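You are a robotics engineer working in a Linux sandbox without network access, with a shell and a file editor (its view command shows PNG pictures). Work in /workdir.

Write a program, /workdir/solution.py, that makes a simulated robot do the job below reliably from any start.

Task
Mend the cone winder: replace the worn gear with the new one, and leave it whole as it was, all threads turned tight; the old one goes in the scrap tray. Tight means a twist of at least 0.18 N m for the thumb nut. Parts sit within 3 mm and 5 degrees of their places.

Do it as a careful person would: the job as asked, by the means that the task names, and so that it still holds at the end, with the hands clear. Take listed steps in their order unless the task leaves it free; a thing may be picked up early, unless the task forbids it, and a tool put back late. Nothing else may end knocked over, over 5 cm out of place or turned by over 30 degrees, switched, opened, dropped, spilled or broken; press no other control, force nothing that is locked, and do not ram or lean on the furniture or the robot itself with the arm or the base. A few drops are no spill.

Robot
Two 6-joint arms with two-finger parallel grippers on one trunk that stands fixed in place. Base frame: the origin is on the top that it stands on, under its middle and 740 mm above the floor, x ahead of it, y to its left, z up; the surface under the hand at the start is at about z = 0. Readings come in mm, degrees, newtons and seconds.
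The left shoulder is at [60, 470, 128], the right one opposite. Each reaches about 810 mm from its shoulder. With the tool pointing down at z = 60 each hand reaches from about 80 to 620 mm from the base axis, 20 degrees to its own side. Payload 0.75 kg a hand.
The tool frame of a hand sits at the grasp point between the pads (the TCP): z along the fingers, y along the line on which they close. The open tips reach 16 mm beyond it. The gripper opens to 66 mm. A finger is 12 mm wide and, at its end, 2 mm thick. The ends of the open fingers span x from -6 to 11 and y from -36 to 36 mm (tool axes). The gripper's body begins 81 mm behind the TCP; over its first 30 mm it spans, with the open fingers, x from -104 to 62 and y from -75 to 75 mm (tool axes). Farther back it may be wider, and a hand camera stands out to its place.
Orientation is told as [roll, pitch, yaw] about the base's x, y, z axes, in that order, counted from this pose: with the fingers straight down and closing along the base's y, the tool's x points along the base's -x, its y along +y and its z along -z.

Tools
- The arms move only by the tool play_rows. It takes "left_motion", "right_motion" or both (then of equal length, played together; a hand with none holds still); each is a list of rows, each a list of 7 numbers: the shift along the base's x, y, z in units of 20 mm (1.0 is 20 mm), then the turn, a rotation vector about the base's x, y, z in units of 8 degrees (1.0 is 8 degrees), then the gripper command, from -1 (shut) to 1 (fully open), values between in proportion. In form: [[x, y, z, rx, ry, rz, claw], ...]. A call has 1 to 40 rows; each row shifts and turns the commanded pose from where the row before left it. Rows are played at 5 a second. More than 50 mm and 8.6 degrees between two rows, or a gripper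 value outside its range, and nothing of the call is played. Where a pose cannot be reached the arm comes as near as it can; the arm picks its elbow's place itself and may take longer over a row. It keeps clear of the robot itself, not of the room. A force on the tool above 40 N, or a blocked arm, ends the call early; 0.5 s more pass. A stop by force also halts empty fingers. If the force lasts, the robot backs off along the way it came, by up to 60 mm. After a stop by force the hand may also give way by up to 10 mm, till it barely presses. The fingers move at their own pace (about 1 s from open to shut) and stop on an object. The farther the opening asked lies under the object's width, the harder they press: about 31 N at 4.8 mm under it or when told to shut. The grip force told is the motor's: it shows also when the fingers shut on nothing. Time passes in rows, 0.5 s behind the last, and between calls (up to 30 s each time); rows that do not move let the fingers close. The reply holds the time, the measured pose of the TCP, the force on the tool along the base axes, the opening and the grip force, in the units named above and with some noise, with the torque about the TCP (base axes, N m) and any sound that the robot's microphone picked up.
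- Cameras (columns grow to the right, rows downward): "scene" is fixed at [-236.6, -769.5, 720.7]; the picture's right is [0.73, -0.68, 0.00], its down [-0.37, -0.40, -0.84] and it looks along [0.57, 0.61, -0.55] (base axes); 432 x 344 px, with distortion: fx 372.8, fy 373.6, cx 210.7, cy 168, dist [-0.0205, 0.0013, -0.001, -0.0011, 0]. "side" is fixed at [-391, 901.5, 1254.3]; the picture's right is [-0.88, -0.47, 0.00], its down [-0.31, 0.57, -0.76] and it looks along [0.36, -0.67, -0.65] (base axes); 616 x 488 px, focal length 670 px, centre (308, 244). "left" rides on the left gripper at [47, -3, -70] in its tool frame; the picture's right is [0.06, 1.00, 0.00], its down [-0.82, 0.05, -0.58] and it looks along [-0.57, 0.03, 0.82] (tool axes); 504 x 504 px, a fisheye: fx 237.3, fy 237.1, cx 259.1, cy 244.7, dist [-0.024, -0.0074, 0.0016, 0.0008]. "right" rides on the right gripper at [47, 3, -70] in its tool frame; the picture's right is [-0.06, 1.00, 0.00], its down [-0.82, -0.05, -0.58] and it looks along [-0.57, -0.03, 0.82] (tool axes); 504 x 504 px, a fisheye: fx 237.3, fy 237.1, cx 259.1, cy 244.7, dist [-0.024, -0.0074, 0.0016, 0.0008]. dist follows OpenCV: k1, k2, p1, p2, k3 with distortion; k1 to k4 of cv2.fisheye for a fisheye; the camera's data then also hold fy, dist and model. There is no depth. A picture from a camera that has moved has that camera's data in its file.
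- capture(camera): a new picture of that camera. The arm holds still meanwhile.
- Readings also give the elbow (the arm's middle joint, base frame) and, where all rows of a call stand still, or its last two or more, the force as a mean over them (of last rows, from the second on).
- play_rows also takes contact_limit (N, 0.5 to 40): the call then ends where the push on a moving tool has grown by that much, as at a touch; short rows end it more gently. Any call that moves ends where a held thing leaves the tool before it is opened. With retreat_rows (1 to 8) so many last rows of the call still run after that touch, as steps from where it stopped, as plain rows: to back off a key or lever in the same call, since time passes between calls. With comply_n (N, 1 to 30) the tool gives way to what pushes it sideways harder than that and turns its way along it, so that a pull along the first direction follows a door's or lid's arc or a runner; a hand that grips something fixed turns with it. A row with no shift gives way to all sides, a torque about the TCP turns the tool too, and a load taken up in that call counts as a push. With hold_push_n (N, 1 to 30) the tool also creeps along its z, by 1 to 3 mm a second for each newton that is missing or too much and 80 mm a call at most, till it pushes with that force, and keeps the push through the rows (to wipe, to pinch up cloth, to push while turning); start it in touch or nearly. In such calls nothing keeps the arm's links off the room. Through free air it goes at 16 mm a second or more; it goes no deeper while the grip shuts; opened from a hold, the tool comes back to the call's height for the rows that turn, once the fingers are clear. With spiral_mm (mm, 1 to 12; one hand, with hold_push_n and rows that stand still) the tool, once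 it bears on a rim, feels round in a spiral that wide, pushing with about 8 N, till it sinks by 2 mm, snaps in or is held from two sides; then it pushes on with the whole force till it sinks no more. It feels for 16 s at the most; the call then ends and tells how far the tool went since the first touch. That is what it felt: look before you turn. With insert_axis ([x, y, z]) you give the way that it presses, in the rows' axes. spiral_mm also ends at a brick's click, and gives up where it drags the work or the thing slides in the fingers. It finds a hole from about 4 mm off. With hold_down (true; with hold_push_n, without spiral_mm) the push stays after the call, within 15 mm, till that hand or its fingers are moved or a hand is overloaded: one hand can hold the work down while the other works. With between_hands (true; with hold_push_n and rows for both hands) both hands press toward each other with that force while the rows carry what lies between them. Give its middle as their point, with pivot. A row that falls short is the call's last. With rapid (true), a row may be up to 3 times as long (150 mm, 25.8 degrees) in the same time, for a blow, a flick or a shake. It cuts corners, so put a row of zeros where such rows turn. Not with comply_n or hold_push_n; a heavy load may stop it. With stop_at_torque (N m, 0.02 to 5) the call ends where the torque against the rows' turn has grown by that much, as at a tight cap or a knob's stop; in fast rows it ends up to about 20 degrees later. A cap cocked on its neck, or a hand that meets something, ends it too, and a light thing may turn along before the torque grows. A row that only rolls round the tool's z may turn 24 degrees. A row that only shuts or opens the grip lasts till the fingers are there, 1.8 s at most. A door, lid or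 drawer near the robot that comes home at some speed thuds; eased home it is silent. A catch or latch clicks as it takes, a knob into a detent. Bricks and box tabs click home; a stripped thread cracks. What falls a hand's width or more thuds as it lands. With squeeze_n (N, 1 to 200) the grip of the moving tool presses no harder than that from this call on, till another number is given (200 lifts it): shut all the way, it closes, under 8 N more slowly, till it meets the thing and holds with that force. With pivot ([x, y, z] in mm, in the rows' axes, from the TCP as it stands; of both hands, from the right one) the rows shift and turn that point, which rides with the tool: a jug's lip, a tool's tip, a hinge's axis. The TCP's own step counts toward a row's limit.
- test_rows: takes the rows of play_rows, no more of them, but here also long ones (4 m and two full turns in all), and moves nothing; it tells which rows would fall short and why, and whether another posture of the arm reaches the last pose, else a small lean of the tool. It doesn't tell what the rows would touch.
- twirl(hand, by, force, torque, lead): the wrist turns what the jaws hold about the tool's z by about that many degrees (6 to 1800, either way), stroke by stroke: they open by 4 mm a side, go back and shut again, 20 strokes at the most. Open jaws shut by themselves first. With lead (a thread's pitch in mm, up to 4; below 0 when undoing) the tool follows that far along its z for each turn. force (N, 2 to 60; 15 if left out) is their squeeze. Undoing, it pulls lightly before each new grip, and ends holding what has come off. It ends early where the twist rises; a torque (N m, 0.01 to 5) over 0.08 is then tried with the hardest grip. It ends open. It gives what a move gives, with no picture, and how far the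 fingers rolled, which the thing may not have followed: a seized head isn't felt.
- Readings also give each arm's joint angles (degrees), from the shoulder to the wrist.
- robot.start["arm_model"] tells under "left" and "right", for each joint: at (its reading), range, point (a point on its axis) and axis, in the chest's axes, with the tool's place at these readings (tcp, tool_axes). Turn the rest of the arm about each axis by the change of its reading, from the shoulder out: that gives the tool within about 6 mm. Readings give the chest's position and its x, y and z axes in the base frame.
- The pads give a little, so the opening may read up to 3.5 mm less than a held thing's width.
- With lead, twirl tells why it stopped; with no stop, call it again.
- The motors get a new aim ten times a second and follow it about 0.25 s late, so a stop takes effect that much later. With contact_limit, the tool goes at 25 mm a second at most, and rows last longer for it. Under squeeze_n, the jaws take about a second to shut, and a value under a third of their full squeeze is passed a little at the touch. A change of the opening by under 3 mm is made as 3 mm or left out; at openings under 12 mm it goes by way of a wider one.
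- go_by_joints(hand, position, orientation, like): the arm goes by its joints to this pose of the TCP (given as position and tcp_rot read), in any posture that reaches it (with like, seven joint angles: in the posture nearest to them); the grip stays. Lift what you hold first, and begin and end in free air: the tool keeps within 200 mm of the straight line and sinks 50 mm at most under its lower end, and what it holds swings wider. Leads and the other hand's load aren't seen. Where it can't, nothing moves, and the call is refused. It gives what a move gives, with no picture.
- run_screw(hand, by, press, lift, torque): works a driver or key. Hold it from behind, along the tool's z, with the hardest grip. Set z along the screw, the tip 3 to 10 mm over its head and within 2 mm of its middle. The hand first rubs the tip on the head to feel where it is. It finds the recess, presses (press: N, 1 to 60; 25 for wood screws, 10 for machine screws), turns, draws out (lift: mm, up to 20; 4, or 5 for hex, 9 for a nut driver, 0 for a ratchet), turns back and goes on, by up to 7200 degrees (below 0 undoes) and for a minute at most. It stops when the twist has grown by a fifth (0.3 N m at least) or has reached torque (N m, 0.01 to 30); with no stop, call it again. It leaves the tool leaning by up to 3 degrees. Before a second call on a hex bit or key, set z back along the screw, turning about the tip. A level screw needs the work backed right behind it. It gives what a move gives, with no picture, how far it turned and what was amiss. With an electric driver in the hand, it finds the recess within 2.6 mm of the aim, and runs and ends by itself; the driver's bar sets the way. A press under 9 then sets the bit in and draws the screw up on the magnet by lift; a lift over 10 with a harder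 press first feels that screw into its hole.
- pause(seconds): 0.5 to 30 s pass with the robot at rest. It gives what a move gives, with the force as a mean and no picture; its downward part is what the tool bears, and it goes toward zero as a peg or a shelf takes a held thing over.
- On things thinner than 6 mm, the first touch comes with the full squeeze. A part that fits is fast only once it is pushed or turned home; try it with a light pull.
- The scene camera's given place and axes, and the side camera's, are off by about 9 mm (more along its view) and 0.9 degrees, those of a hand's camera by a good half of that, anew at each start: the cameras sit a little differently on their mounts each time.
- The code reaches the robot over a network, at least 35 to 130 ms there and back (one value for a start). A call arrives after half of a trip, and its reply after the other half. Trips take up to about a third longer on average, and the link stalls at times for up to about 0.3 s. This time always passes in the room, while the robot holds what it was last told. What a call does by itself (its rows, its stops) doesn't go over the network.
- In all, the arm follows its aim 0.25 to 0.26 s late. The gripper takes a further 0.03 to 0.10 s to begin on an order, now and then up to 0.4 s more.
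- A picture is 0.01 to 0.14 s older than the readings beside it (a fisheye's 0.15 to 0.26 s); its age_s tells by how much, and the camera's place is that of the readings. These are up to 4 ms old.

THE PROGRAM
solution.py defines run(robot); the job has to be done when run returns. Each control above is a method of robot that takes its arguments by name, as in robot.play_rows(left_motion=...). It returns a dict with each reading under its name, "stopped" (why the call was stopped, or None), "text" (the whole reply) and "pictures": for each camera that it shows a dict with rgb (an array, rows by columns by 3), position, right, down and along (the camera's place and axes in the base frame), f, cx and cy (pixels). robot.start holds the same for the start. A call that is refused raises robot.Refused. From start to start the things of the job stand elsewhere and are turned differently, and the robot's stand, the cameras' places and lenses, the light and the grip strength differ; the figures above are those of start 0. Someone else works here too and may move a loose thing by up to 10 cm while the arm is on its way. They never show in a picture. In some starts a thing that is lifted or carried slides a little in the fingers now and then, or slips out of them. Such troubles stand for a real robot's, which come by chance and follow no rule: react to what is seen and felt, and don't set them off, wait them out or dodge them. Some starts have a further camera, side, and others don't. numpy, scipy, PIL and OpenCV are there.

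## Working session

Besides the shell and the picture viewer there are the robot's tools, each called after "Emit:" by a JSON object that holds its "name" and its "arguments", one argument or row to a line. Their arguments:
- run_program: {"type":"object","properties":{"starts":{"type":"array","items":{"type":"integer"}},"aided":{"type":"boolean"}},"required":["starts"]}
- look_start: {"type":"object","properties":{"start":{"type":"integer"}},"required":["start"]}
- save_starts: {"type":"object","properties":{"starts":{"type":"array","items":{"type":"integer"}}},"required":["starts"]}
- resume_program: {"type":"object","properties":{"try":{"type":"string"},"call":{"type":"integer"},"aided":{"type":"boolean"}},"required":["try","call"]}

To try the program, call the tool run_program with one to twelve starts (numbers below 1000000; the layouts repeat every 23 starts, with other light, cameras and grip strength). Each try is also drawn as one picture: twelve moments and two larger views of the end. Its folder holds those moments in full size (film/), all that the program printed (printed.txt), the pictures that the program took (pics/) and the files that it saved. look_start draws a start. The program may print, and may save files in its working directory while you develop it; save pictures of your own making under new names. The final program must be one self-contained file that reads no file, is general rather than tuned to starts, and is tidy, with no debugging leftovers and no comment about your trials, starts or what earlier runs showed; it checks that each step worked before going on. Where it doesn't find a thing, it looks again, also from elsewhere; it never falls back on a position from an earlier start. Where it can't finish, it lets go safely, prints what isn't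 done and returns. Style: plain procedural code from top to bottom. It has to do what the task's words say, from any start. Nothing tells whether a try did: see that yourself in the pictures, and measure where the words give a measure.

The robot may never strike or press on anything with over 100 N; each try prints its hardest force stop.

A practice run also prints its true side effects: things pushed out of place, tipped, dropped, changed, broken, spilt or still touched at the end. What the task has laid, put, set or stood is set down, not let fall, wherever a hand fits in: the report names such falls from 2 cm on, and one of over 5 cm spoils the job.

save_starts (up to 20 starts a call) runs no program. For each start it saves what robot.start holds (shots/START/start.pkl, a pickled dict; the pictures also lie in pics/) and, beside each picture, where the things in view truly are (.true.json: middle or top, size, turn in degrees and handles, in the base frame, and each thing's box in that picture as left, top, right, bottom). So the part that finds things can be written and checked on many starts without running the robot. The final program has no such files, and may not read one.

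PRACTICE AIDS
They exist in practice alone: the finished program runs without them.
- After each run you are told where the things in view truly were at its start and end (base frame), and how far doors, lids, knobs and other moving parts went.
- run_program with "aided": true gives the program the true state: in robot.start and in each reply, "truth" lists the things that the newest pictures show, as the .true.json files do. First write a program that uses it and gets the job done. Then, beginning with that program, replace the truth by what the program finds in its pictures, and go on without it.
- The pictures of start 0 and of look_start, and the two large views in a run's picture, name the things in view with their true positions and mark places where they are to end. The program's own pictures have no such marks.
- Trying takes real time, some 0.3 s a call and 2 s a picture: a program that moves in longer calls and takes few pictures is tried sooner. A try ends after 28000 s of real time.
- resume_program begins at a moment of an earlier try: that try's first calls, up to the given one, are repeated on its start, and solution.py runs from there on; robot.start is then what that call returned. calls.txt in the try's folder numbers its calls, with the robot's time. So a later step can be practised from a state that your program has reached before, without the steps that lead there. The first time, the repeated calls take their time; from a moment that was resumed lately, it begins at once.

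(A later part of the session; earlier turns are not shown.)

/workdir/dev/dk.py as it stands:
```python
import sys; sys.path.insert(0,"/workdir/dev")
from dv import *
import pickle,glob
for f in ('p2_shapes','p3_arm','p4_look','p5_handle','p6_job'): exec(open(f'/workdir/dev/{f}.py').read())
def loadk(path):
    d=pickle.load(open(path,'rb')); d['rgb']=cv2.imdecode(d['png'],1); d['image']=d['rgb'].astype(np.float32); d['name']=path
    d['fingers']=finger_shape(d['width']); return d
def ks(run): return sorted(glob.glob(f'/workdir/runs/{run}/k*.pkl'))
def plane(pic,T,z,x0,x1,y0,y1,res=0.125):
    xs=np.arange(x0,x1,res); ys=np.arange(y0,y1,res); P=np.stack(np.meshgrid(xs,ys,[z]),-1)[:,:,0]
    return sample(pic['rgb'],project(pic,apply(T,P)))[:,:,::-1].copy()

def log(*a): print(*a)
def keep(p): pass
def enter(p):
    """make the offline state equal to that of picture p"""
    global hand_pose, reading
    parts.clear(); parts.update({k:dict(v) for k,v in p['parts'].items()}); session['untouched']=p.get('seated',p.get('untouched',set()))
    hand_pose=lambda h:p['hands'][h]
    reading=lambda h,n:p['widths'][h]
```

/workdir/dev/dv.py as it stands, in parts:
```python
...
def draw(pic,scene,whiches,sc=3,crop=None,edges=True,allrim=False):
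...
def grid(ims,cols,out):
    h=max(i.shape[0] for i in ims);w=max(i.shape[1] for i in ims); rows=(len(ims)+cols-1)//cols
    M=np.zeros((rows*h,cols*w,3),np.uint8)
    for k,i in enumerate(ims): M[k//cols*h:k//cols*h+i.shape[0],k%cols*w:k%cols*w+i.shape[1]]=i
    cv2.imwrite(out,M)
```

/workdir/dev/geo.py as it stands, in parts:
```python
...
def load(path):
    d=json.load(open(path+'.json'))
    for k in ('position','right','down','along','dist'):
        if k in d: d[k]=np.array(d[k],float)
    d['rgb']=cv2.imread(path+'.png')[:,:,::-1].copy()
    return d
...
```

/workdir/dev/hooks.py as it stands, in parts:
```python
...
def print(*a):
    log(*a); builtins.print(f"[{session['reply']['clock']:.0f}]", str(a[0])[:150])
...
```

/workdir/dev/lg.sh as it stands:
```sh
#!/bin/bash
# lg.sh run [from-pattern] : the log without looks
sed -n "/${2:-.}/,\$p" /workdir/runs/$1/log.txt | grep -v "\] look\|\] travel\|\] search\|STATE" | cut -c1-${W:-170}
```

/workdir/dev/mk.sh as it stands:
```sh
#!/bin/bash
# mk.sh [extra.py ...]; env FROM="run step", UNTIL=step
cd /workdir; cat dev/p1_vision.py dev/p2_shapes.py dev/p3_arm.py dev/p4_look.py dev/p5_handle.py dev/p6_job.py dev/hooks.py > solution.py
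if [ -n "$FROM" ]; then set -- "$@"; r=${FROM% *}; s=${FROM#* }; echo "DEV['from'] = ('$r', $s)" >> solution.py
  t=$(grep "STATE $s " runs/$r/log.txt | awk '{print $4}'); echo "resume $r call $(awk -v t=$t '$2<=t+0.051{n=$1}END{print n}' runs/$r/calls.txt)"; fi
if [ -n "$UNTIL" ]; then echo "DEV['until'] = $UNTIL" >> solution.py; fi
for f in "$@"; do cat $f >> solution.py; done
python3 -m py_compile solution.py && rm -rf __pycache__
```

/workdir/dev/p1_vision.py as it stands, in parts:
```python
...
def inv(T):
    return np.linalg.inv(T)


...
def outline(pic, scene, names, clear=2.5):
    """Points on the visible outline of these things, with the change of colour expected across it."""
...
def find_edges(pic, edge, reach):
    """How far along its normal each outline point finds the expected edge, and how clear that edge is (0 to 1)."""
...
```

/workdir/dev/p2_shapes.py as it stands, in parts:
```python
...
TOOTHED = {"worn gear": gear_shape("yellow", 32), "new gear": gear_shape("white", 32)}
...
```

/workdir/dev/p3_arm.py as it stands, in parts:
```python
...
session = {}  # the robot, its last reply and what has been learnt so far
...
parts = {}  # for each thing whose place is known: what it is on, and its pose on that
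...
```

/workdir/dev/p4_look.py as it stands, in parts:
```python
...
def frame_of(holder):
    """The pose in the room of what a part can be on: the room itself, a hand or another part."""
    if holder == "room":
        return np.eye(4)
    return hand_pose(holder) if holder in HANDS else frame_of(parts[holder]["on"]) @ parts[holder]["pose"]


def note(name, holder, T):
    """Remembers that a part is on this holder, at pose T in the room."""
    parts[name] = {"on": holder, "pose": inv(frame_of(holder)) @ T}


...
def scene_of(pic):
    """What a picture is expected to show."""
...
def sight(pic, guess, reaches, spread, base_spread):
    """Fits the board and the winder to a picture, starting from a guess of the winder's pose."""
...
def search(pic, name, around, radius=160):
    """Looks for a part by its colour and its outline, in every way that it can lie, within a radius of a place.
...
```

View /workdir/v/a1.png

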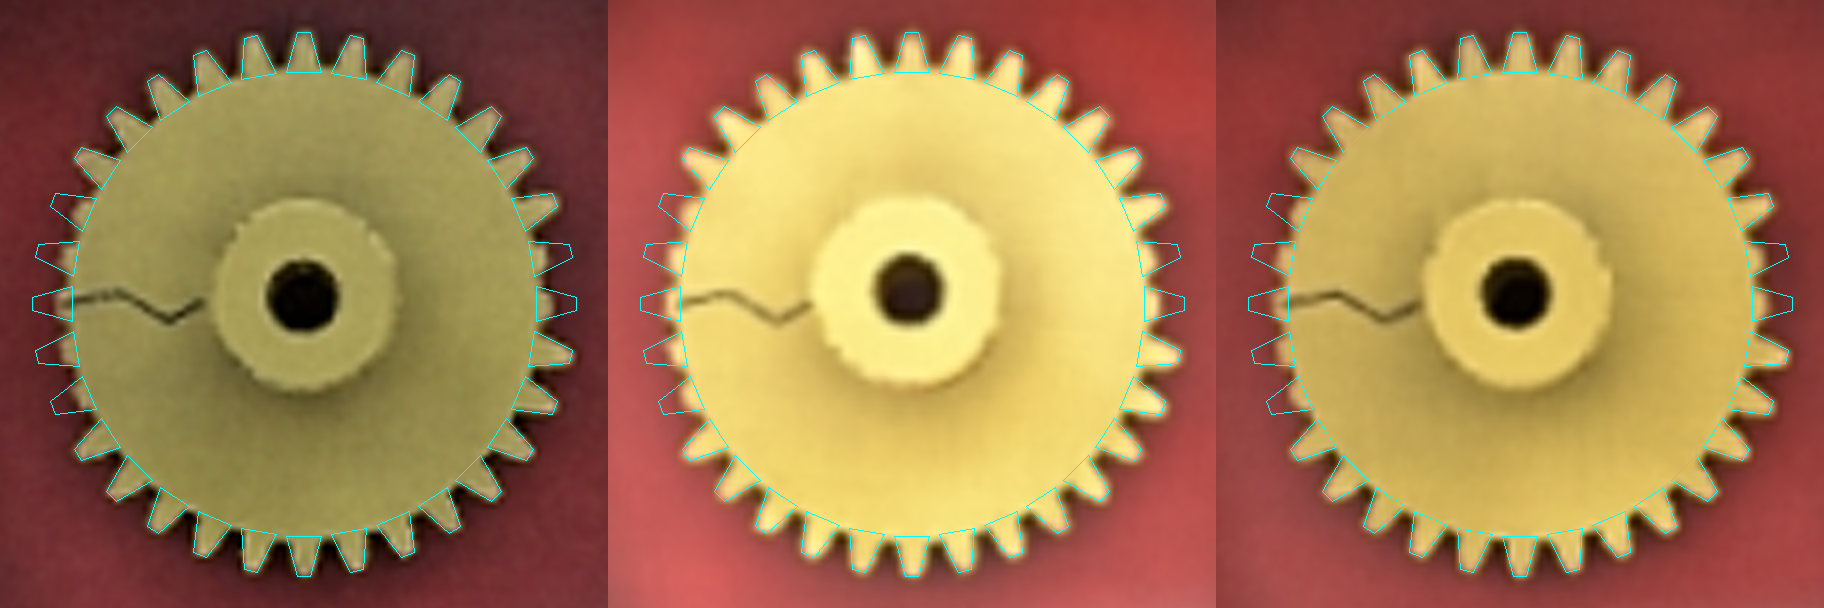

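```bash
cd /workdir; cat > /tmp/g2.py <<'E'
exec(open('/workdir/dev/dk.py').read())
p=loadk(ks('050_start324')[-1]); enter(p)
q=load('runs/051_start503/pics/613_right'); p['rgb']=q['rgb']; p['image']=q['image']
session['last seen']={}
st=pickle.load(open(f'/workdir/shots/324/start.pkl','rb')); 
del parts['tray'],parts['worn gear']
s=sight(p,frame_of('base'),(40,30,20,10,6,3,2),(30,30,10,1,1,3),0.1); p['room']=inv(s.camera)
sure,h,T=search(p,'tray',np.array([20,-350.])); note('tray',h,T)
sure,h,T=search(p,'worn gear',np.array([20,-350.])); note('worn gear',h,T)
sc=scene_of(p); sc['worn gear']=(TOOTHED['worn gear'],sc['worn gear'][1])
grid([draw(p,sc,['worn gear','tray'],sc=7,crop=(150,20,350,200))],1,'v/a1.png')
L=outline(p,sc,['worn gear']); o,c=find_edges(p,L,2); print(np.percentile(o[c>0],[10,25,50,75,90]),(c>0).mean(),L['scale'].mean())
E
python3 /tmp/g2.py | cut -c1-150
```

```text
Traceback (most recent call last):
  File "/tmp/g2.py", line 7, in <module>
    s=sight(p,frame_of('base'),(40,30,20,10,6,3,2),(30,30,10,1,1,3),0.1); p['room']=inv(s.camera)
  File "<string>", line 140, in sight
KeyError: 'errors'
```

View /workdir/v/a1.png

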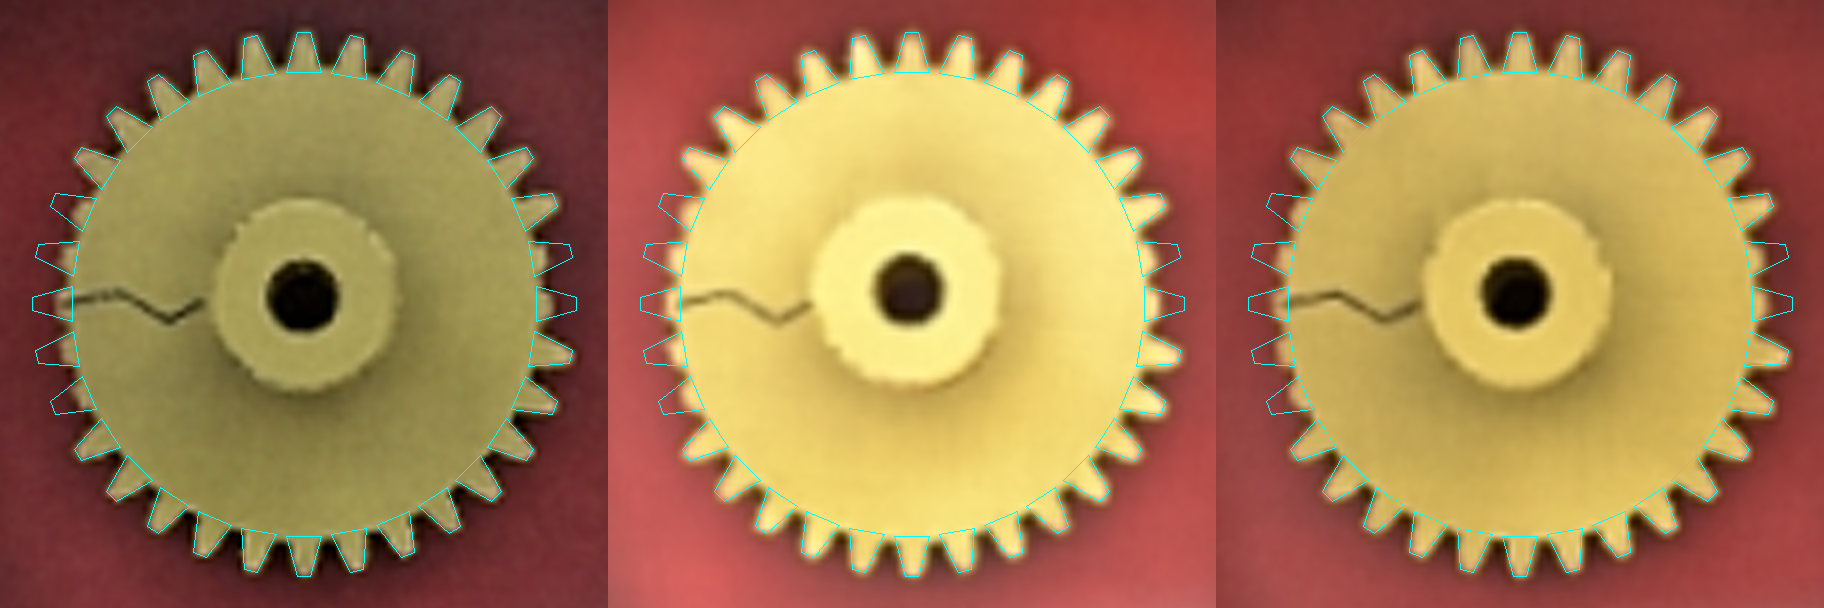

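```bash
cd /workdir; sed -i "s/^session\['last seen'\]={}/session['last seen']={}; session['errors']=np.zeros(39)/; s/sc=7,crop/sc=4,crop/" /tmp/g2.py; python3 /tmp/g2.py | cut -c1-150
```

```text
look right bo82/82 ba0/0 nu0/0 he0/0 cr0/0 br0/0 [ 12.63  -7.84 -12.37  -0.16   0.42   0.64] [  20. -385.  127.] [-1.12  2.38 -0.28] [0. 0. 0.]
search tray 0.68 [  24.22 -350.45   21.9 ] [0. 0. 1.] 154 0.99 [  22.3  -350.05   22.08] [ 0. -0.  1.]
search tray 0.65 [  24.22 -350.45   21.9 ] [0. 0. 1.] 154 0.99 [  22.3  -350.04   22.08] [ 0. -0.  1.]
search tray 0.59 [  24.22 -350.45   21.9 ] [0. 0. 1.] 154 0.99 [  22.3  -350.05   22.08] [-0. -0.  1.]
search tray 0.55 [  24.22 -350.45   21.9 ] [0. 0. 1.] 24 0.15 [  23.92 -351.02   21.91] [0. 0. 1.]
search tray 0.52 [  25.55 -350.3    21.9 ] [0. 0. 1.] 154 0.99 [  22.3  -350.05   22.08] [-0. -0.  1.]
search tray 0.49 [  25.55 -350.3    21.9 ] [0. 0. 1.] 9 0.06 [  26.35 -350.95   21.89] [ 0. -0.  1.]
search tray 0.47 [  25.55 -350.3    21.9 ] [0. 0. 1.] 13 0.08 [  25.01 -350.68   21.9 ] [0. 0. 1.]
search tray 0.46 [  25.55 -350.3    21.9 ] [0. 0. 1.] 12 0.08 [  25.29 -350.46   21.9 ] [-0.  0.  1.]
search worn gear 0.94 [  15.   -348.36   27.13] [0. 0. 1.] 218 0.67 [  13.5  -349.07   26.76] [ 0.03 -0.01  1.  ]
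search worn gear 0.9 [  17.57 -348.18   29.51] [-0.    0.26 -0.97] 30 0.11 [  16.75 -349.24   29.18] [-0.03  0.27 -0.96]
search worn gear 0.9 [  16.44 -349.67   29.07] [-0.    0.2  -0.98] 48 0.16 [  15.06 -350.12   28.52] [-0.01  0.19 -0.98]
search worn gear 0.89 [  16.3  -348.28   29.07] [ 0.    0.2  -0.98] 39 0.13 [  15.04 -347.76   28.62] [ 0.02  0.18 -0.98]
search worn gear 0.89 [  16.3  -348.28   29.07] [-0.    0.2  -0.98] 34 0.11 [  14.39 -346.81   28.37] [ 0.01  0.2  -0.98]
search worn gear 0.89 [  16.44 -349.67   29.07] [ 0.    0.2  -0.98] 43 0.14 [  14.46 -350.61   28.59] [ 0.02  0.19 -0.98]
search worn gear 0.89 [  15.   -348.36   27.13] [ 0.  0. -1.] 59 0.18 [  13.96 -348.89   26.94] [ 0.05 -0.   -1.  ]
search worn gear 0.89 [  16.15 -346.89   29.51] [-0.    0.26 -0.97] 45 0.16 [  13.39 -344.96   29.17] [ 0.01  0.3  -0.95]
[-0.25 -0.12  0.01  0.15  0.23] 0.6884735202492211 1.3995415549666566
```

```bash
cd /workdir; grep -h "down worn" runs/050_*/log.txt runs/048_*/log.txt | cut -c1-130; dev/mk.sh
```

```text
[510] down worn gear right [  15.98 -353.73   40.93] [ -0.02  -0.13 -79.89] F [-1.3, 0.7, 9.2] M [-0.1, 0.3, 0.0] w 20.6 32.8 None
[519] down worn gear right [  15.89 -353.61   40.61] [  0.32  -0.04 -79.88] F [-2.5, -2.4, 19.3] M [-0.01, 0.26, 0.04] w 20.7 33.2
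[507] down worn gear right [  16.56 -351.13   40.99] [  0.13   0.12 -80.03] F [-0.6, -1.6, 10.0] M [-0.08, 0.09, 0.0] w 20.9 32.7 
[553] down worn gear right [  17.94 -350.6    42.14] [  1.32   2.91 -79.78] F [-4.1, -3.3, 25.1] M [-0.11, 0.12, 0.06] w 20.8 31.9
[544] down worn gear right [  14.78 -353.85   42.13] [  0.18  -0.13 -79.76] F [-3.9, -1.7, 15.2] M [0.02, 0.2, 0.01] w 20.8 33.1 N
[502] down worn gear right [  15.46 -353.64   40.89] [ -0.08  -0.14 -79.99] F [-2.5, -1.5, 9.2] M [-0.12, 0.29, 0.06] w 20.8 33.0 
[523] down worn gear right [  15.15 -353.43   42.58] [  0.39   0.68 -80.26] F [-1.5, -2.2, 12.6] M [-0.21, 0.08, -0.01] w 20.8 33.
[527] down worn gear right [  16.43 -352.61   40.1 ] [  1.09   0.11 -79.94] F [-1.2, -1.8, 15.6] M [-0.11, 0.3, 0.1] w 20.2 33.0 N
[465] down worn gear right [  15.75 -353.64   44.04] [  0.35   0.33 -79.87] F [-2.9, -2.6, 22.9] M [-0.15, 0.27, 0.02] w 20.6 32.6
[486] down worn gear right [  15.2  -353.51   41.7 ] [  0.59   0.15 -79.89] F [-0.8, -0.8, 11.9] M [0.02, 0.27, 0.01] w 20.9 33.1 
[462] down worn gear right [  15.31 -352.34   40.38] [  0.62   0.06 -79.97] F [-5.4, -1.2, 25.0] M [-0.03, 0.28, 0.07] w 20.7 32.8
[476] down worn gear right [  16.95 -352.17   40.69] [  1.19   0.55 -79.85] F [-3.7, -4.0, 24.2] M [-0.05, 0.27, 0.05] w 20.8 33.0
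[464] down worn gear right [  16.01 -352.86   40.33] [ -0.13  -0.06 -80.01] F [-2.3, -1.0, 14.8] M [-0.11, 0.32, -0.02] w 20.6 33.
[474] down worn gear right [  31.57 -254.14   41.69] [  1.     0.06 -79.99] F [-2.8, -4.1, 19.7] M [-0.13, 0.27, 0.05] w 20.8 32.8
[468] down worn gear right [  16.53 -352.4    43.55] [ -0.03  -0.31 -80.14] F [-3.8, -1.9, 24.2] M [-0.01, 0.19, 0.08] w 20.5 32.8
[479] down worn gear right [  21.84 -271.65   42.39] [  0.95   0.6  -79.88] F [-1.9, -2.4, 18.7] M [-0.1, 0.19, 0.01] w 20.8 32.8 
[478] down worn gear right [  16.05 -352.87   40.5 ] [  0.67  -0.29 -79.91] F [-3.6, -2.0, 24.4] M [0.0, 0.28, 0.03] w 20.8 33.4 N
[450] down worn gear right [  16.53 -351.2    38.83] [  1.24   0.53 -80.24] F [-1.8, -1.5, 19.3] M [-0.18, 0.42, 0.04] w 20.7 33.3
[498] down worn gear right [  24.52 -350.49   41.99] [  0.48   0.12 -80.07] F [-1.7, -0.3, 12.5] M [-0.13, 0.29, -0.05] w 20.4 32.
[471] down worn gear right [  50.03 -237.98   42.8 ] [  0.68   0.62 -79.77] F [-2.4, -2.1, 14.1] M [-0.17, 0.3, 0.07] w 20.9 32.2 
```

Emit:
{"name": "run_program", "arguments": {
  "starts": [503,504,516]
}}

```text
start 503: the program ran to its end; ended at 1041 s after 601 calls; force stops 0; side effects: none; picture: runs/052_start503/film.png
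truly, at the start (base frame, mm): drive gear middle [255.0, 82.0, 58.0], turned -90.0 degrees; spindle gear middle [255.0, -40.0, 58.0], turned -90.0 degrees; new gear middle [158.0, -232.0, 18.0], turned -126.0 degrees; bridge plate middle [255.0, 30.0, 62.0], turned -90.0 degrees; thumb nut middle [255.0, 10.0, 75.0], turned -90.0 degrees; winding head middle [255.0, -40.0, 104.0], turned -90.0 degrees; winder crank middle [255.0, 99.0, 96.0], turned -90.0 degrees; worn gear middle [255.0, 10.0, 44.0], turned -84.0 degrees; scrap tray top [270.0, -340.0, 15.0], turned -90.0 degrees; cone winder base middle [255.0, 30.0, 44.0], turned -90.0 degrees; scrap tray middle [270.0, -340.0, 22.0], turned -90.0 degrees; cone winder project board middle [320.0, -70.0, 6.0], turned -90.0 degrees; cone winder leaflet middle [581.0, -376.0, 133.0], turned -91.0 degrees; blue t-shirt middle [422.0, 421.0, 34.0], its own corners (two of the hem, then the upper outer ends) [[422.0, 352.0, 2.0], [422.0, 409.0, 1.0], [516.0, 450.0, 1.0], [340.0, 362.0, 5.0]], the middle of its top edge [427.0, 512.0, 2.0], 21% lying open; paper tape roll middle [650.0, 220.0, 8.0], turned -90.0 degrees; ribbon reel middle [640.0, 315.0, 11.0], turned -20.0 degrees
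truly, at the end (base frame, mm): drive gear middle [255.0, 82.0, 58.0], turned -91.0 degrees; spindle gear middle [255.0, -40.0, 58.0], turned -92.0 degrees; new gear middle [255.0, 10.0, 44.0], turned 159.0 degrees; bridge plate middle [254.0, 31.0, 62.0], turned -90.0 degrees; thumb nut middle [255.0, 10.0, 75.0], turned 134.0 degrees; winding head middle [255.0, -40.0, 103.0], turned -96.0 degrees; winder crank middle [255.0, 99.0, 96.0], turned -90.0 degrees; worn gear middle [269.0, -339.0, 27.0], turned -84.0 degrees; scrap tray top [270.0, -340.0, 15.0], turned -90.0 degrees; scrap tray middle [270.0, -340.0, 22.0], turned -90.0 degrees; cone winder project board middle [320.0, -70.0, 6.0], turned -90.0 degrees; cone winder base middle [255.0, 30.0, 44.0], turned -90.0 degrees; blue t-shirt middle [422.0, 421.0, 34.0], its own corners (two of the hem, then the upper outer ends) [[422.0, 352.0, 2.0], [422.0, 409.0, 1.0], [516.0, 450.0, 1.0], [340.0, 362.0, 5.0]], the middle of its top edge [427.0, 512.0, 2.0], 21% lying open; cone winder leaflet middle [581.0, -376.0, 133.0], turned -91.0 degrees; ribbon reel middle [640.0, 315.0, 11.0], turned -20.0 degrees; paper tape roll middle [650.0, 220.0, 8.0], turned -90.0 degrees
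[1041] The cone winder is mended, and the worn gear is in the scrap tray.

start 504: the program ran to its end; ended at 1074 s after 640 calls; force stops 0; side effects: none; picture: runs/052_start504/film.png
truly, at the start (base frame, mm): drive gear middle [255.0, 82.0, 58.0], turned -90.0 degrees; spindle gear middle [255.0, -40.0, 58.0], turned -90.0 degrees; new gear middle [207.0, -186.0, 23.0], turned -54.0 degrees; bridge plate middle [255.0, 30.0, 62.0], turned -90.0 degrees; thumb nut middle [255.0, 10.0, 75.0], turned -90.0 degrees; winding head middle [255.0, -40.0, 104.0], turned -90.0 degrees; winder crank middle [255.0, 99.0, 96.0], turned -90.0 degrees; worn gear middle [255.0, 10.0, 44.0], turned -84.0 degrees; scrap tray top [270.0, -340.0, 15.0], turned -90.0 degrees; cone winder base middle [255.0, 30.0, 44.0], turned -90.0 degrees; cone winder project board middle [320.0, -70.0, 6.0], turned -90.0 degrees; scrap tray middle [270.0, -340.0, 22.0], turned -90.0 degrees; cone winder leaflet middle [585.0, -390.0, 133.0], turned -90.0 degrees; paper tape roll middle [650.0, 220.0, 8.0], turned -90.0 degrees; blue t-shirt middle [422.0, 421.0, 34.0], its own corners (two of the hem, then the upper outer ends) [[422.0, 352.0, 2.0], [422.0, 409.0, 1.0], [516.0, 450.0, 1.0], [340.0, 362.0, 5.0]], the middle of its top edge [427.0, 512.0, 2.0], 21% lying open; ribbon reel middle [640.0, 315.0, 11.0], turned -20.0 degrees
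truly, at the end (base frame, mm): drive gear middle [255.0, 82.0, 58.0], turned -94.0 degrees; spindle gear middle [254.0, -39.0, 58.0], turned -94.0 degrees; new gear middle [254.0, 11.0, 44.0], turned -55.0 degrees; bridge plate middle [255.0, 30.0, 62.0], turned -90.0 degrees; thumb nut middle [254.0, 11.0, 75.0], turned -53.0 degrees; winding head middle [254.0, -39.0, 103.0], turned -91.0 degrees; winder crank middle [255.0, 99.0, 96.0], turned -92.0 degrees; worn gear middle [272.0, -338.0, 27.0], turned -85.0 degrees; scrap tray top [270.0, -340.0, 15.0], turned -90.0 degrees; scrap tray middle [270.0, -340.0, 22.0], turned -90.0 degrees; cone winder project board middle [320.0, -70.0, 6.0], turned -90.0 degrees; cone winder base middle [254.0, 31.0, 44.0], turned -90.0 degrees; blue t-shirt middle [422.0, 421.0, 34.0], its own corners (two of the hem, then the upper outer ends) [[422.0, 352.0, 2.0], [422.0, 409.0, 1.0], [516.0, 450.0, 1.0], [340.0, 362.0, 5.0]], the middle of its top edge [427.0, 512.0, 2.0], 21% lying open; cone winder leaflet middle [585.0, -390.0, 133.0], turned -90.0 degrees; ribbon reel middle [640.0, 315.0, 11.0], turned -20.0 degrees; paper tape roll middle [650.0, 220.0, 8.0], turned -90.0 degrees
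[600] Mishap: the bridge does not go down
[1074] The cone winder is mended, and the worn gear is in the scrap tray.

start 516: the program ran to its end; ended at 1029 s after 611 calls; force stops 1, the hardest at 40 N; side effects: none; picture: runs/052_start516/film.png
truly, at the start (base frame, mm): drive gear middle [255.0, 82.0, 58.0], turned -90.0 degrees; spindle gear middle [255.0, -40.0, 58.0], turned -90.0 degrees; new gear middle [145.0, -168.0, 12.0], turned -125.0 degrees; bridge plate middle [255.0, 30.0, 62.0], turned -90.0 degrees; thumb nut middle [255.0, 10.0, 75.0], turned -90.0 degrees; winding head middle [255.0, -40.0, 104.0], turned -90.0 degrees; winder crank middle [255.0, 99.0, 96.0], turned -90.0 degrees; worn gear middle [255.0, 10.0, 44.0], turned -84.0 degrees; scrap tray top [270.0, -340.0, 15.0], turned -90.0 degrees; cone winder base middle [255.0, 30.0, 44.0], turned -90.0 degrees; cone winder project board middle [320.0, -70.0, 6.0], turned -90.0 degrees; scrap tray middle [270.0, -340.0, 22.0], turned -90.0 degrees; blue t-shirt middle [422.0, 421.0, 34.0], its own corners (two of the hem, then the upper outer ends) [[422.0, 352.0, 2.0], [422.0, 409.0, 1.0], [516.0, 450.0, 1.0], [340.0, 362.0, 5.0]], the middle of its top edge [427.0, 512.0, 2.0], 21% lying open; cone winder leaflet middle [585.0, -390.0, 133.0], turned -90.0 degrees; paper tape roll middle [650.0, 220.0, 8.0], turned -90.0 degrees; ribbon reel middle [640.0, 315.0, 11.0], turned -20.0 degrees
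truly, at the end (base frame, mm): drive gear middle [255.0, 83.0, 58.0], turned -90.0 degrees; spindle gear middle [255.0, -39.0, 58.0], turned -91.0 degrees; new gear middle [255.0, 11.0, 44.0], turned -126.0 degrees; bridge plate middle [255.0, 31.0, 62.0], turned -90.0 degrees; thumb nut middle [255.0, 11.0, 75.0], turned -48.0 degrees; winding head middle [255.0, -39.0, 103.0], turned -92.0 degrees; winder crank middle [255.0, 100.0, 96.0], turned -90.0 degrees; worn gear middle [269.0, -339.0, 27.0], turned -96.0 degrees; scrap tray top [269.0, -340.0, 15.0], turned -90.0 degrees; scrap tray middle [269.0, -340.0, 22.0], turned -90.0 degrees; cone winder project board middle [320.0, -70.0, 6.0], turned -90.0 degrees; cone winder base middle [255.0, 31.0, 44.0], turned -90.0 degrees; blue t-shirt middle [422.0, 421.0, 34.0], its own corners (two of the hem, then the upper outer ends) [[422.0, 352.0, 2.0], [422.0, 409.0, 1.0], [516.0, 450.0, 1.0], [340.0, 362.0, 5.0]], the middle of its top edge [427.0, 512.0, 2.0], 21% lying open; cone winder leaflet middle [585.0, -390.0, 133.0], turned -90.0 degrees; ribbon reel middle [640.0, 315.0, 11.0], turned -20.0 degrees; yarn cake middle [630.0, 430.0, 30.0], turned -70.0 degrees
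[1029] The cone winder is mended, and the worn gear is in the scrap tray.
```

```bash
cd /workdir; W=190 dev/lg.sh 052_start504 "STEP 10" | grep -v "search\|travel" | head -24; echo; grep -n "stopped" runs/052_start516/log.txt | cut -c1-330; grep "press " runs/052_start516/log.txt | cut -c1-150;  cat dev/tr.py
```

```text
[563] STEP 10 fit_loose bridge
[566] grip bridge 267 0.98 [-0.02 -0.05 -0.06  0.02  0.09 -0.12] 1
[576] grip bridge 216 0.83 [ 0.05 -0.    0.05  0.02 -0.03 -0.  ] 1
[581] trim 2 [1.17 0.11 0.21] [ -0.25   1.   -10.29   0.08]
[581] grip bridge 232 0.9 [-0.    0.01  0.02  0.04 -0.01 -0.01] 1
[596] trim 9 [0.69 0.17 0.32] [ 0.33 -0.12 -2.03  0.04]
[596] over bridge [-0.33  0.12 23.03 -0.29  0.18 -0.04]
[597] sunk bridge [-0.58  0.07 14.69  0.5   0.42 -0.03] [-1.   2.9 -1.1]
[600] in 8.5 left [ 0.74 24.04 82.48] [-0.59  0.88 90.07] F [0.4, 2.1, 19.1] M [0.28, 0.1, -0.02] w 29.4 32.4 None []
[600] Mishap: the bridge does not go down
[606] grip bridge 220 0.89 [ 0.18 -0.04 -1.53  0.01  3.25  0.01] 3
[608] grip bridge 231 0.87 [-0.01  0.   -0.12 -0.01  0.24 -0.  ] 3
[610] trim 1 [0.02 0.27 1.12] [-0.31  1.85 -9.08  0.37]
[610] grip bridge 224 0.85 [-0.03  0.01  0.01  0.    0.02 -0.  ] 3
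[622] trim 7 [1.24 0.16 0.04] [ 0.12  0.42 -4.59  0.14]
[622] over bridge [-0.12 -0.42 25.59 -0.56 -0.01 -0.14]
[624] sunk bridge [-0.18  0.28 15.59  0.42  0.35 -0.11] [-1.2  3.2 -2.5]
[627] in 0.5 left [ 0.8  23.   74.59] [ 2.84 -2.13 89.73] F [0.1, -0.2, 2.2] M [-0.13, 0.04, 0.0] w 29.4 33.0 None []
[630] seated bridge 165 0.91 [ 0.58 -0.16  0.46 -0.22  0.42 -0.16]
[630] STEP 11 put_nut_on left
[635] confirm nut 87 0.82 [ 87.4  209.09  10.44] [-0.32 -0.44 57.3 ] [ 0.11 -0.05 -0.82  0.74 -0.26  0.  ]
[643] confirm nut 86 0.81 [ 87.8  209.38  10.67] [-0.93  0.08 57.29] [ 0.4   0.29  0.23 -0.52 -0.61  0.02]
[646] confirm nut 95 0.9 [ 87.29 209.59  11.62] [-1.23 -0.82 57.28] [-0.51  0.21  0.95  0.9  -0.3  -0.  ]
[654] trim 4 [1.14 0.52 0.25] [-0.47 -0.42 -1.28  0.7 ]

[937] press 6 3.8 right [  0.5  -52.04  96.91] [ -0.23  -0.04 -79.65] F [-0.3, -1.9, 17.2] M [-0.12, 0.12, 0.02] w 34.4 32.9 None ['stops so far: 1, t
[938] press 12 3.6 right [  0.5  -52.04  96.71] [ -0.23  -0.04 -79.75] F [-1.9, -4.2, 20.3] M [-0.18, 0.09, 0.02] w 34.4 33.3 None ['stops so far: 1, 
[939] press 18 3.4 right [  0.4  -52.04  96.51] [ -0.22  -0.05 -80.15] F [-2.2, -3.1, 20.4] M [0.0, 0.08, 0.05] w 34.4 32.6 None ['stops so far: 1, th
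[940] press 24 -0.7 right [  0.21 -52.25  92.45] [ -0.68  -0.23 -79.64] F [-0.1, 1.5, 24.2] M [-0.06, 0.08, -0.05] w 34.4 33.3 None ['heard: snap', 's
[941] press 30 -0.7 right [  0.21 -52.25  92.45] [ -0.67  -0.23 -79.74] F [2.4, 3.2, 25.7] M [0.04, 0.06, 0.08] w 34.4 33.4 None ['stops so far: 1, th
[1002] press 6 1.3 left [ 0.09 66.27 92.69] [ 11.81  11.23 -88.98] F [0.6, -0.6, 13.3] M [0.24, 0.05, 0.0] w 25.1 33.5 None ['stops so far: 1, the har
[1003] press 12 1.1 left [ 0.09 66.26 92.51] [ 11.77  11.13 -89.18] F [1.3, -2.8, 15.7] M [0.23, 0.02, -0.05] w 25.1 32.9 None ['stops so far: 1, the 
[1004] press 18 0.0 left [-0.01 66.64 91.44] [ 11.62  10.81 -89.31] F [2.0, -2.3, 19.0] M [0.33, 0.05, 0.03] w 25.1 33.1 None ['heard: snap', 'stops s
[1004] press 24 0.0 left [-0.   66.35 91.43] [ 11.53  11.06 -89.18] F [-0.9, 6.2, 19.0] M [0.1, -0.08, -0.1] w 25.1 33.4 None ['stops so far: 1, the h
import pickle,sys,numpy as np
np.set_printoptions(precision=1,suppress=True,linewidth=200)
T,_=pickle.load(open(f'/workdir/runs/{sys.argv[1]}/trace.pkl','rb')); h=sys.argv[4]
for t in T:
    r=t['reply']
    if float(sys.argv[2])<=r['clock']<=float(sys.argv[3]):
        print(round(r['clock'],1),t['tool'],{k[0]:len(v) for k,v in t['args'].items() if k.endswith('motion')},t['true'][h][:3,3],'F',r[h+'_force'],'w',r[h+'_width'],r[h+'_grasp_force'],(r['stopped'] or '')[:70],[l for l in r['text'].split('\n') if 'heard' in l])
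```

```bash
cd /workdir; python3 - <<'E'
import pickle,numpy as np
np.set_printoptions(precision=1,suppress=True,linewidth=200)
T,_=pickle.load(open('/workdir/runs/052_start516/trace.pkl','rb'))
for i,t in enumerate(T):
    if 'stops so far' in t['reply']['text']: break
for t in T[i-5:i+4]:
    r=t['reply']; print(round(r['clock'],1),{k[0]:len(v) for k,v in t['args'].items() if k.endswith('motion')},*[(t['true'][h][:3,3],r[h+'_force'],r[h+'_width']) for h in ('left','right')],r['stopped'])
print(T[i]['reply']['text'][:300])
E
grep -B3 -A3 -m1 "stops so far" runs/052_start516/log.txt | cut -c1-200; grep -h -A8 "STEP 10" runs/05[02]_*/log.txt runs/048*/log.txt >/dev/null; for r in runs/05[02]_* runs/048_* runs/043_*; do grep -h "sunk bridge\|\] in .* left" $r/log.txt | cut -c1-92 | tr '\n' ' '; echo; done
```

```text
500.9 {'r': 20} (array([144.4, 126. ,  28.4]), [-0.2, 0.9, -0.6], 29.4) (array([  19.3, -383.5,  129.6]), [3.5, 1.4, -0.4], 20.5) None
501.7 {} (array([144.4, 126. ,  28.4]), [0.3, -2.0, 0.0], 29.4) (array([  19.6, -383.9,  129.4]), [0.4, 1.3, 0.7], 20.5) None
504.6 {'r': 8} (array([144.4, 126. ,  28.4]), [0.1, -1.9, -0.7], 29.4) (array([  13.9, -354.2,   56. ]), [0.6, 0.9, 2.4], 20.5) None
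509.3 {'r': 4} (array([144.4, 126. ,  28.5]), [1.0, -0.9, -0.3], 29.4) (array([  13.9, -353. ,   43.6]), [-0.4, 0.9, 1.3], 20.5) None
510.0 {'r': 1} (array([144.4, 126. ,  28.5]), [1.5, -0.8, -1.7], 29.4) (array([  15. , -352.4,   42.1]), [-2.9, -2.4, 19.2], 20.3) None
510.8 {'r': 1} (array([144.4, 126. ,  28.5]), [1.0, -0.3, -0.5], 29.4) (array([  14. , -352.6,   40. ]), [2.2, 1.7, 1.9], 19.9) stopped in row 1 (right hand): the force on the tool passed its limit at 40 N (the readings are from after the stop); the commanded pose is now the measured one
511.9 {'r': 1} (array([144.4, 126. ,  28.5]), [1.0, -0.3, -0.5], 29.4) (array([  14. , -352.6,   40. ]), [0.9, 0.9, -1.8], 44.1) None
513.5 {'r': 5} (array([144.4, 126. ,  28.5]), [0.5, 0.0, 0.8], 29.4) (array([  16.5, -351.3,   77.8]), [0.7, 1.5, -2.6], 44.1) None
515.2 {'r': 1} (array([144.4, 126. ,  28.5]), [0.5, -0.9, 0.4], 29.4) (array([  16.8, -351.4,   78.7]), [0.2, 1.0, -2.9], 65.9) None
clock: 510.8
left_position: [401.2, 141.6, 29.0]
left_tcp_rot: [0.7, -2.1, 89.0]
left_force: [1.0, -0.3, -0.5]
left_moment: [0.19, 0.13, 0.05]
left_width: 29.4
left_grasp_force: 33.1
left_joint angles: [44.3, 31.5, 0.0, 83.0, -1.1, 67.5, 133.7]
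left_elbow: [207.9, 324.9, 353.2]
right_position: [268.
[526] look right bo74/75 ba6/6 [ 0.01  0.51  0.14  0.1  -0.01  0.02] [-109. -185.   43.] [-0.2  -0.11 -0.06] [-0.04  0.   -0.02]
[526] confirm new gear 210 0.83 [-109.64 -178.82    0.42] [ 0.04 -0.03 57.3 ] [ 0.12 -0.19  0.81 -0.14 -0.13  0.08]
[532] trim 3 [0.11 0.35 0.7 ] [-0.53 -0.6   0.1  -0.85]
[534] shut new gear right [-108.78 -182.37   27.31] [  0.43  -0.02 -79.15] F [-1.3, -1.5, -0.4] M [0.11, -0.07, 0.0] w 20.7 33.3 None ['stops so far: 1, the hardest at 40 N']
[535] look right bo62/65 ba5/5 [ 0.01  0.39  0.09  0.06 -0.01  0.02] [-109. -183.   38.] [-0.17 -0.17 -0.04] [-0.09 -0.08 -0.03]
[535] grip new gear 184 0.86 [-0.07  0.25 -0.45 -0.02 -0.07  0.13] 0
[535] travel right [-109. -183.   38.] [  0.  -4. 124.] -80 at 134
[577] sunk bridge [ 0.01  0.77 14.71  0.71  0.33 -0.07] [-0.6  1.5 -2. ] [580] in -0.1 left [-0.02 25.45 74.75] [ 0.58 -0.53 89.94] F [0.1, 2.3, 11.8] M [0.17, 0.25, 
[588] sunk bridge [-0.69  0.86 14.28  0.78  0.65  0.15] [-0.6 -0.3 -0.3] [592] in -0.9 left [-0.93 25.8  74.66] [-0.19 -0.06 89.71] F [0.0, 1.2, 16.6] M [0.09, 0.09, 
[584] sunk bridge [-0.07 -0.1  16.5   0.32 -0.02  0.1 ] [-0.6  1.  -0.5] [587] in 0.1 left [ 0.46 25.11 74.99] [ 0.49 -0.37 89.95] F [0.8, 0.3, 9.6] M [0.1, 0.23, -0 
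[632] sunk bridge [-0.17  0.34 15.43  0.51  0.01 -0.35] [-2.4  4.6 -2.2] [635] in 0.3 left [ 0.51 26.58 75.13] [ 0.36 -0.25 89.91] F [-0.4, 0.0, 7.8] M [0.23, -0.07, 
[637] sunk bridge [ 0.17 -0.34 15.66  0.39 -0.02  0.16] [ 0.5 -0.8 -0.4] [640] in -0.1 left [-1.14 25.75 75.52] [-1.09  0.74 89.94] F [-0.2, -0.4, 14.1] M [0.14, 0.2 
[610] sunk bridge [-0.25  0.95 14.15  0.76  0.38 -0.01] [-1.6  2.2 -2.6] [613] in -0.0 left [-0.13 25.12 75.74] [-0.07 -0.16 89.73] F [-0.5, 0.5, 10.5] M [0.25, 0.21 
[603] sunk bridge [-0.41 -0.13 15.88  0.2   0.42  0.27] [-0.2  0.4 -0.8] [606] in -0.3 left [-0.12 24.63 75.48] [ 0.1   0.81 89.82] F [-0.8, 1.9, 14.3] M [0.17, 0.21 
[622] sunk bridge [ 0.38  0.62 15.57  0.76  0.01  0.07] [ 0.1  0.2 -0.3] [626] in -0.0 left [-0.87 25.53 75.1 ] [ 0.35 -0.11 90.46] F [-0.6, 0.6, 11.4] M [0.22, 0.26 
[587] sunk bridge [-0.02  0.63 15.75  0.6   0.18 -0.01] [-0.6  2.2 -1.6] [590] in 0.0 left [-0.77 25.72 75.28] [ 0.28  0.24 90.14] F [-3.3, 1.5, 9.0] M [0.02, 0.27,  
[597] sunk bridge [-0.58  0.07 14.69  0.5   0.42 -0.03] [-1.   2.9 -1.1] [600] in 8.5 left [ 0.74 24.04 82.48] [-0.59  0.88 90.07] F [0.4, 2.1, 19.1] M [0.28, 0.1, - [624] sunk bridge [-0.18  0.28 15.59  0.42  0.35 -0.11] [-1.2  3.2 -2.5] [627] in 0.5 left [ 0.8  23.   74.59] [ 2.84 -2.13 89.73] F [0.1, -0.2, 2.2] M [-0.13, 0.04, 
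[589] sunk bridge [-0.14  0.36 14.8   0.37  0.24  0.04] [-1.9  3.5 -1.9] [592] in 0.0 left [ 0.36 25.7  74.43] [ 0.06 -0.74 90.33] F [0.7, 0.7, 10.0] M [-0.01, 0.19, 
[560] sunk bridge [ 0.09 -0.45 16.38 -0.04  0.28 -0.05] [ 0.7 -0.3  0.1] [563] in -0.1 left [-0.28 25.42 75.57] [ 0.13  0.16 90.05] F [-0.1, 1.9, 10.0] M [0.23, 0.23 
[563] sunk bridge [ 0.34  0.69 15.33  0.57  0.35  0.03] [-0.3  0.9 -0.8] [566] in 0.1 left [ 0.39 25.52 74.6 ] [ 0.45  0.33 90.07] F [0.3, 1.1, 8.1] M [0.28, -0.08,  
[528] sunk bridge [-0.55  0.21 16.83  0.26  0.26  0.13] [-0.5  0.2 -1.1] [530] in -0.0 left [-0.61 26.21 75.9 ] [ 0.08  0.22 89.32] F [0.2, 2.6, 5.9] M [0.05, 0.1, - 
[575] sunk bridge [ 0.29 -0.   16.92  0.27 -0.06  0.12] [-0.7  0.3 -1. ] [578] in -0.1 left [-0.6  26.41 74.6 ] [-0.18 -0.23 90.25] F [-1.1, 1.9, 7.7] M [0.24, 0.17, 
[551] sunk bridge [ 0.15  0.42 16.9   0.68 -0.06  0.05] [ 0.6 -1.8  0.4] [554] in 0.1 left [ 0.08 25.67 76.15] [ 0.41 -0.08 89.97] F [-0.8, 1.3, 13.1] M [0.15, 0.17, 
[544] sunk bridge [-0.29  0.23 16.22 -0.1   0.59 -0.01] [ 0.1  0.9 -0.3] [546] in 0.0 left [ 0.77 25.18 76.56] [-0.15  0.81 90.04] F [0.0, 1.1, 7.2] M [0.15, 0.18, - 
[563] sunk bridge [-0.23  0.4  14.46  0.66  0.35 -0.36] [-0.9  1.9 -1.5] [566] in 0.1 left [ 0.55 25.06 75.33] [ 0.37 -0.42 89.82] F [-0.5, 2.3, 11.7] M [0.19, 0.27, 
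[563] sunk bridge [ 0.94  0.28 14.85  0.35 -0.23  0.13] [-1.   3.5 -2. ] [566] in 0.2 left [-1.17 25.09 75.95] [-0.24 -0.03 89.8 ] F [-1.2, 0.8, 10.6] M [0.23, -0.08 
[558] sunk bridge [-0.12  0.58 14.49  0.67  0.2   0.12] [-1.1  2.2 -1.9] [562] in -0.6 left [-0.09 25.07 74.75] [ 0.51  0.36 90.08] F [-0.4, -0.4, 15.9] M [0.23, 0.1 

[590] sunk bridge [ 0.49 -0.01 14.31  0.5   0.18  0.46] [-0.8  2.7 -1.6] [593] in -0.4 left [ 0.19 26.   74.35] [-0.91  0.04 89.71] F [-2.6, 1.9, 11.7] M [0.19, -0.0 
[546] sunk bridge [-0.01  0.46 15.29  0.47  0.43  0.3 ] [-0.9  2.9 -1. ] [549] in -0.4 left [-0.25 26.18 74.41] [ 0.27 -0.33 90.22] F [-0.1, -0.1, 4.5] M [0.29, 0.15 

[644] sunk bridge [ 0.1  -0.9  17.58 -0.26 -0.01 -0.07] [-1.   1.2 -1.2] [647] in -0.0 left [ 0.29 24.7  74.46] [ 0.23  0.17 90.17] F [-0.5, -0.3, 8.4] M [0.22, 0.16 

[675] sunk bridge [-0.09  0.55 15.73  0.75  0.2  -0.14] [ 0.6  0.5 -0.2] [678] in -0.2 left [-0.17 26.73 74.22] [ 0.68 -0.19 89.81] F [0.4, 0.1, 9.4] M [0.18, 0.2, 0 
[635] sunk bridge [-0.33  0.05 15.82  0.34  0.31 -0.07] [-0.9  1.1 -1.5] [638] in -0.1 left [-0.38 24.47 79.33] [ 0.01 -0.13 90.02] F [0.0, 1.3, 12.0] M [0.26, 0.14, 
[691] sunk bridge [-0.42  0.5  15.    0.56  0.41  0.24] [-1.4  3.4 -2.5] [694] in -0.2 left [-0.22 25.3  75.9 ] [-0.34  0.6  90.05] F [-0.9, 1.7, 11.1] M [0.28, 0.14 
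```

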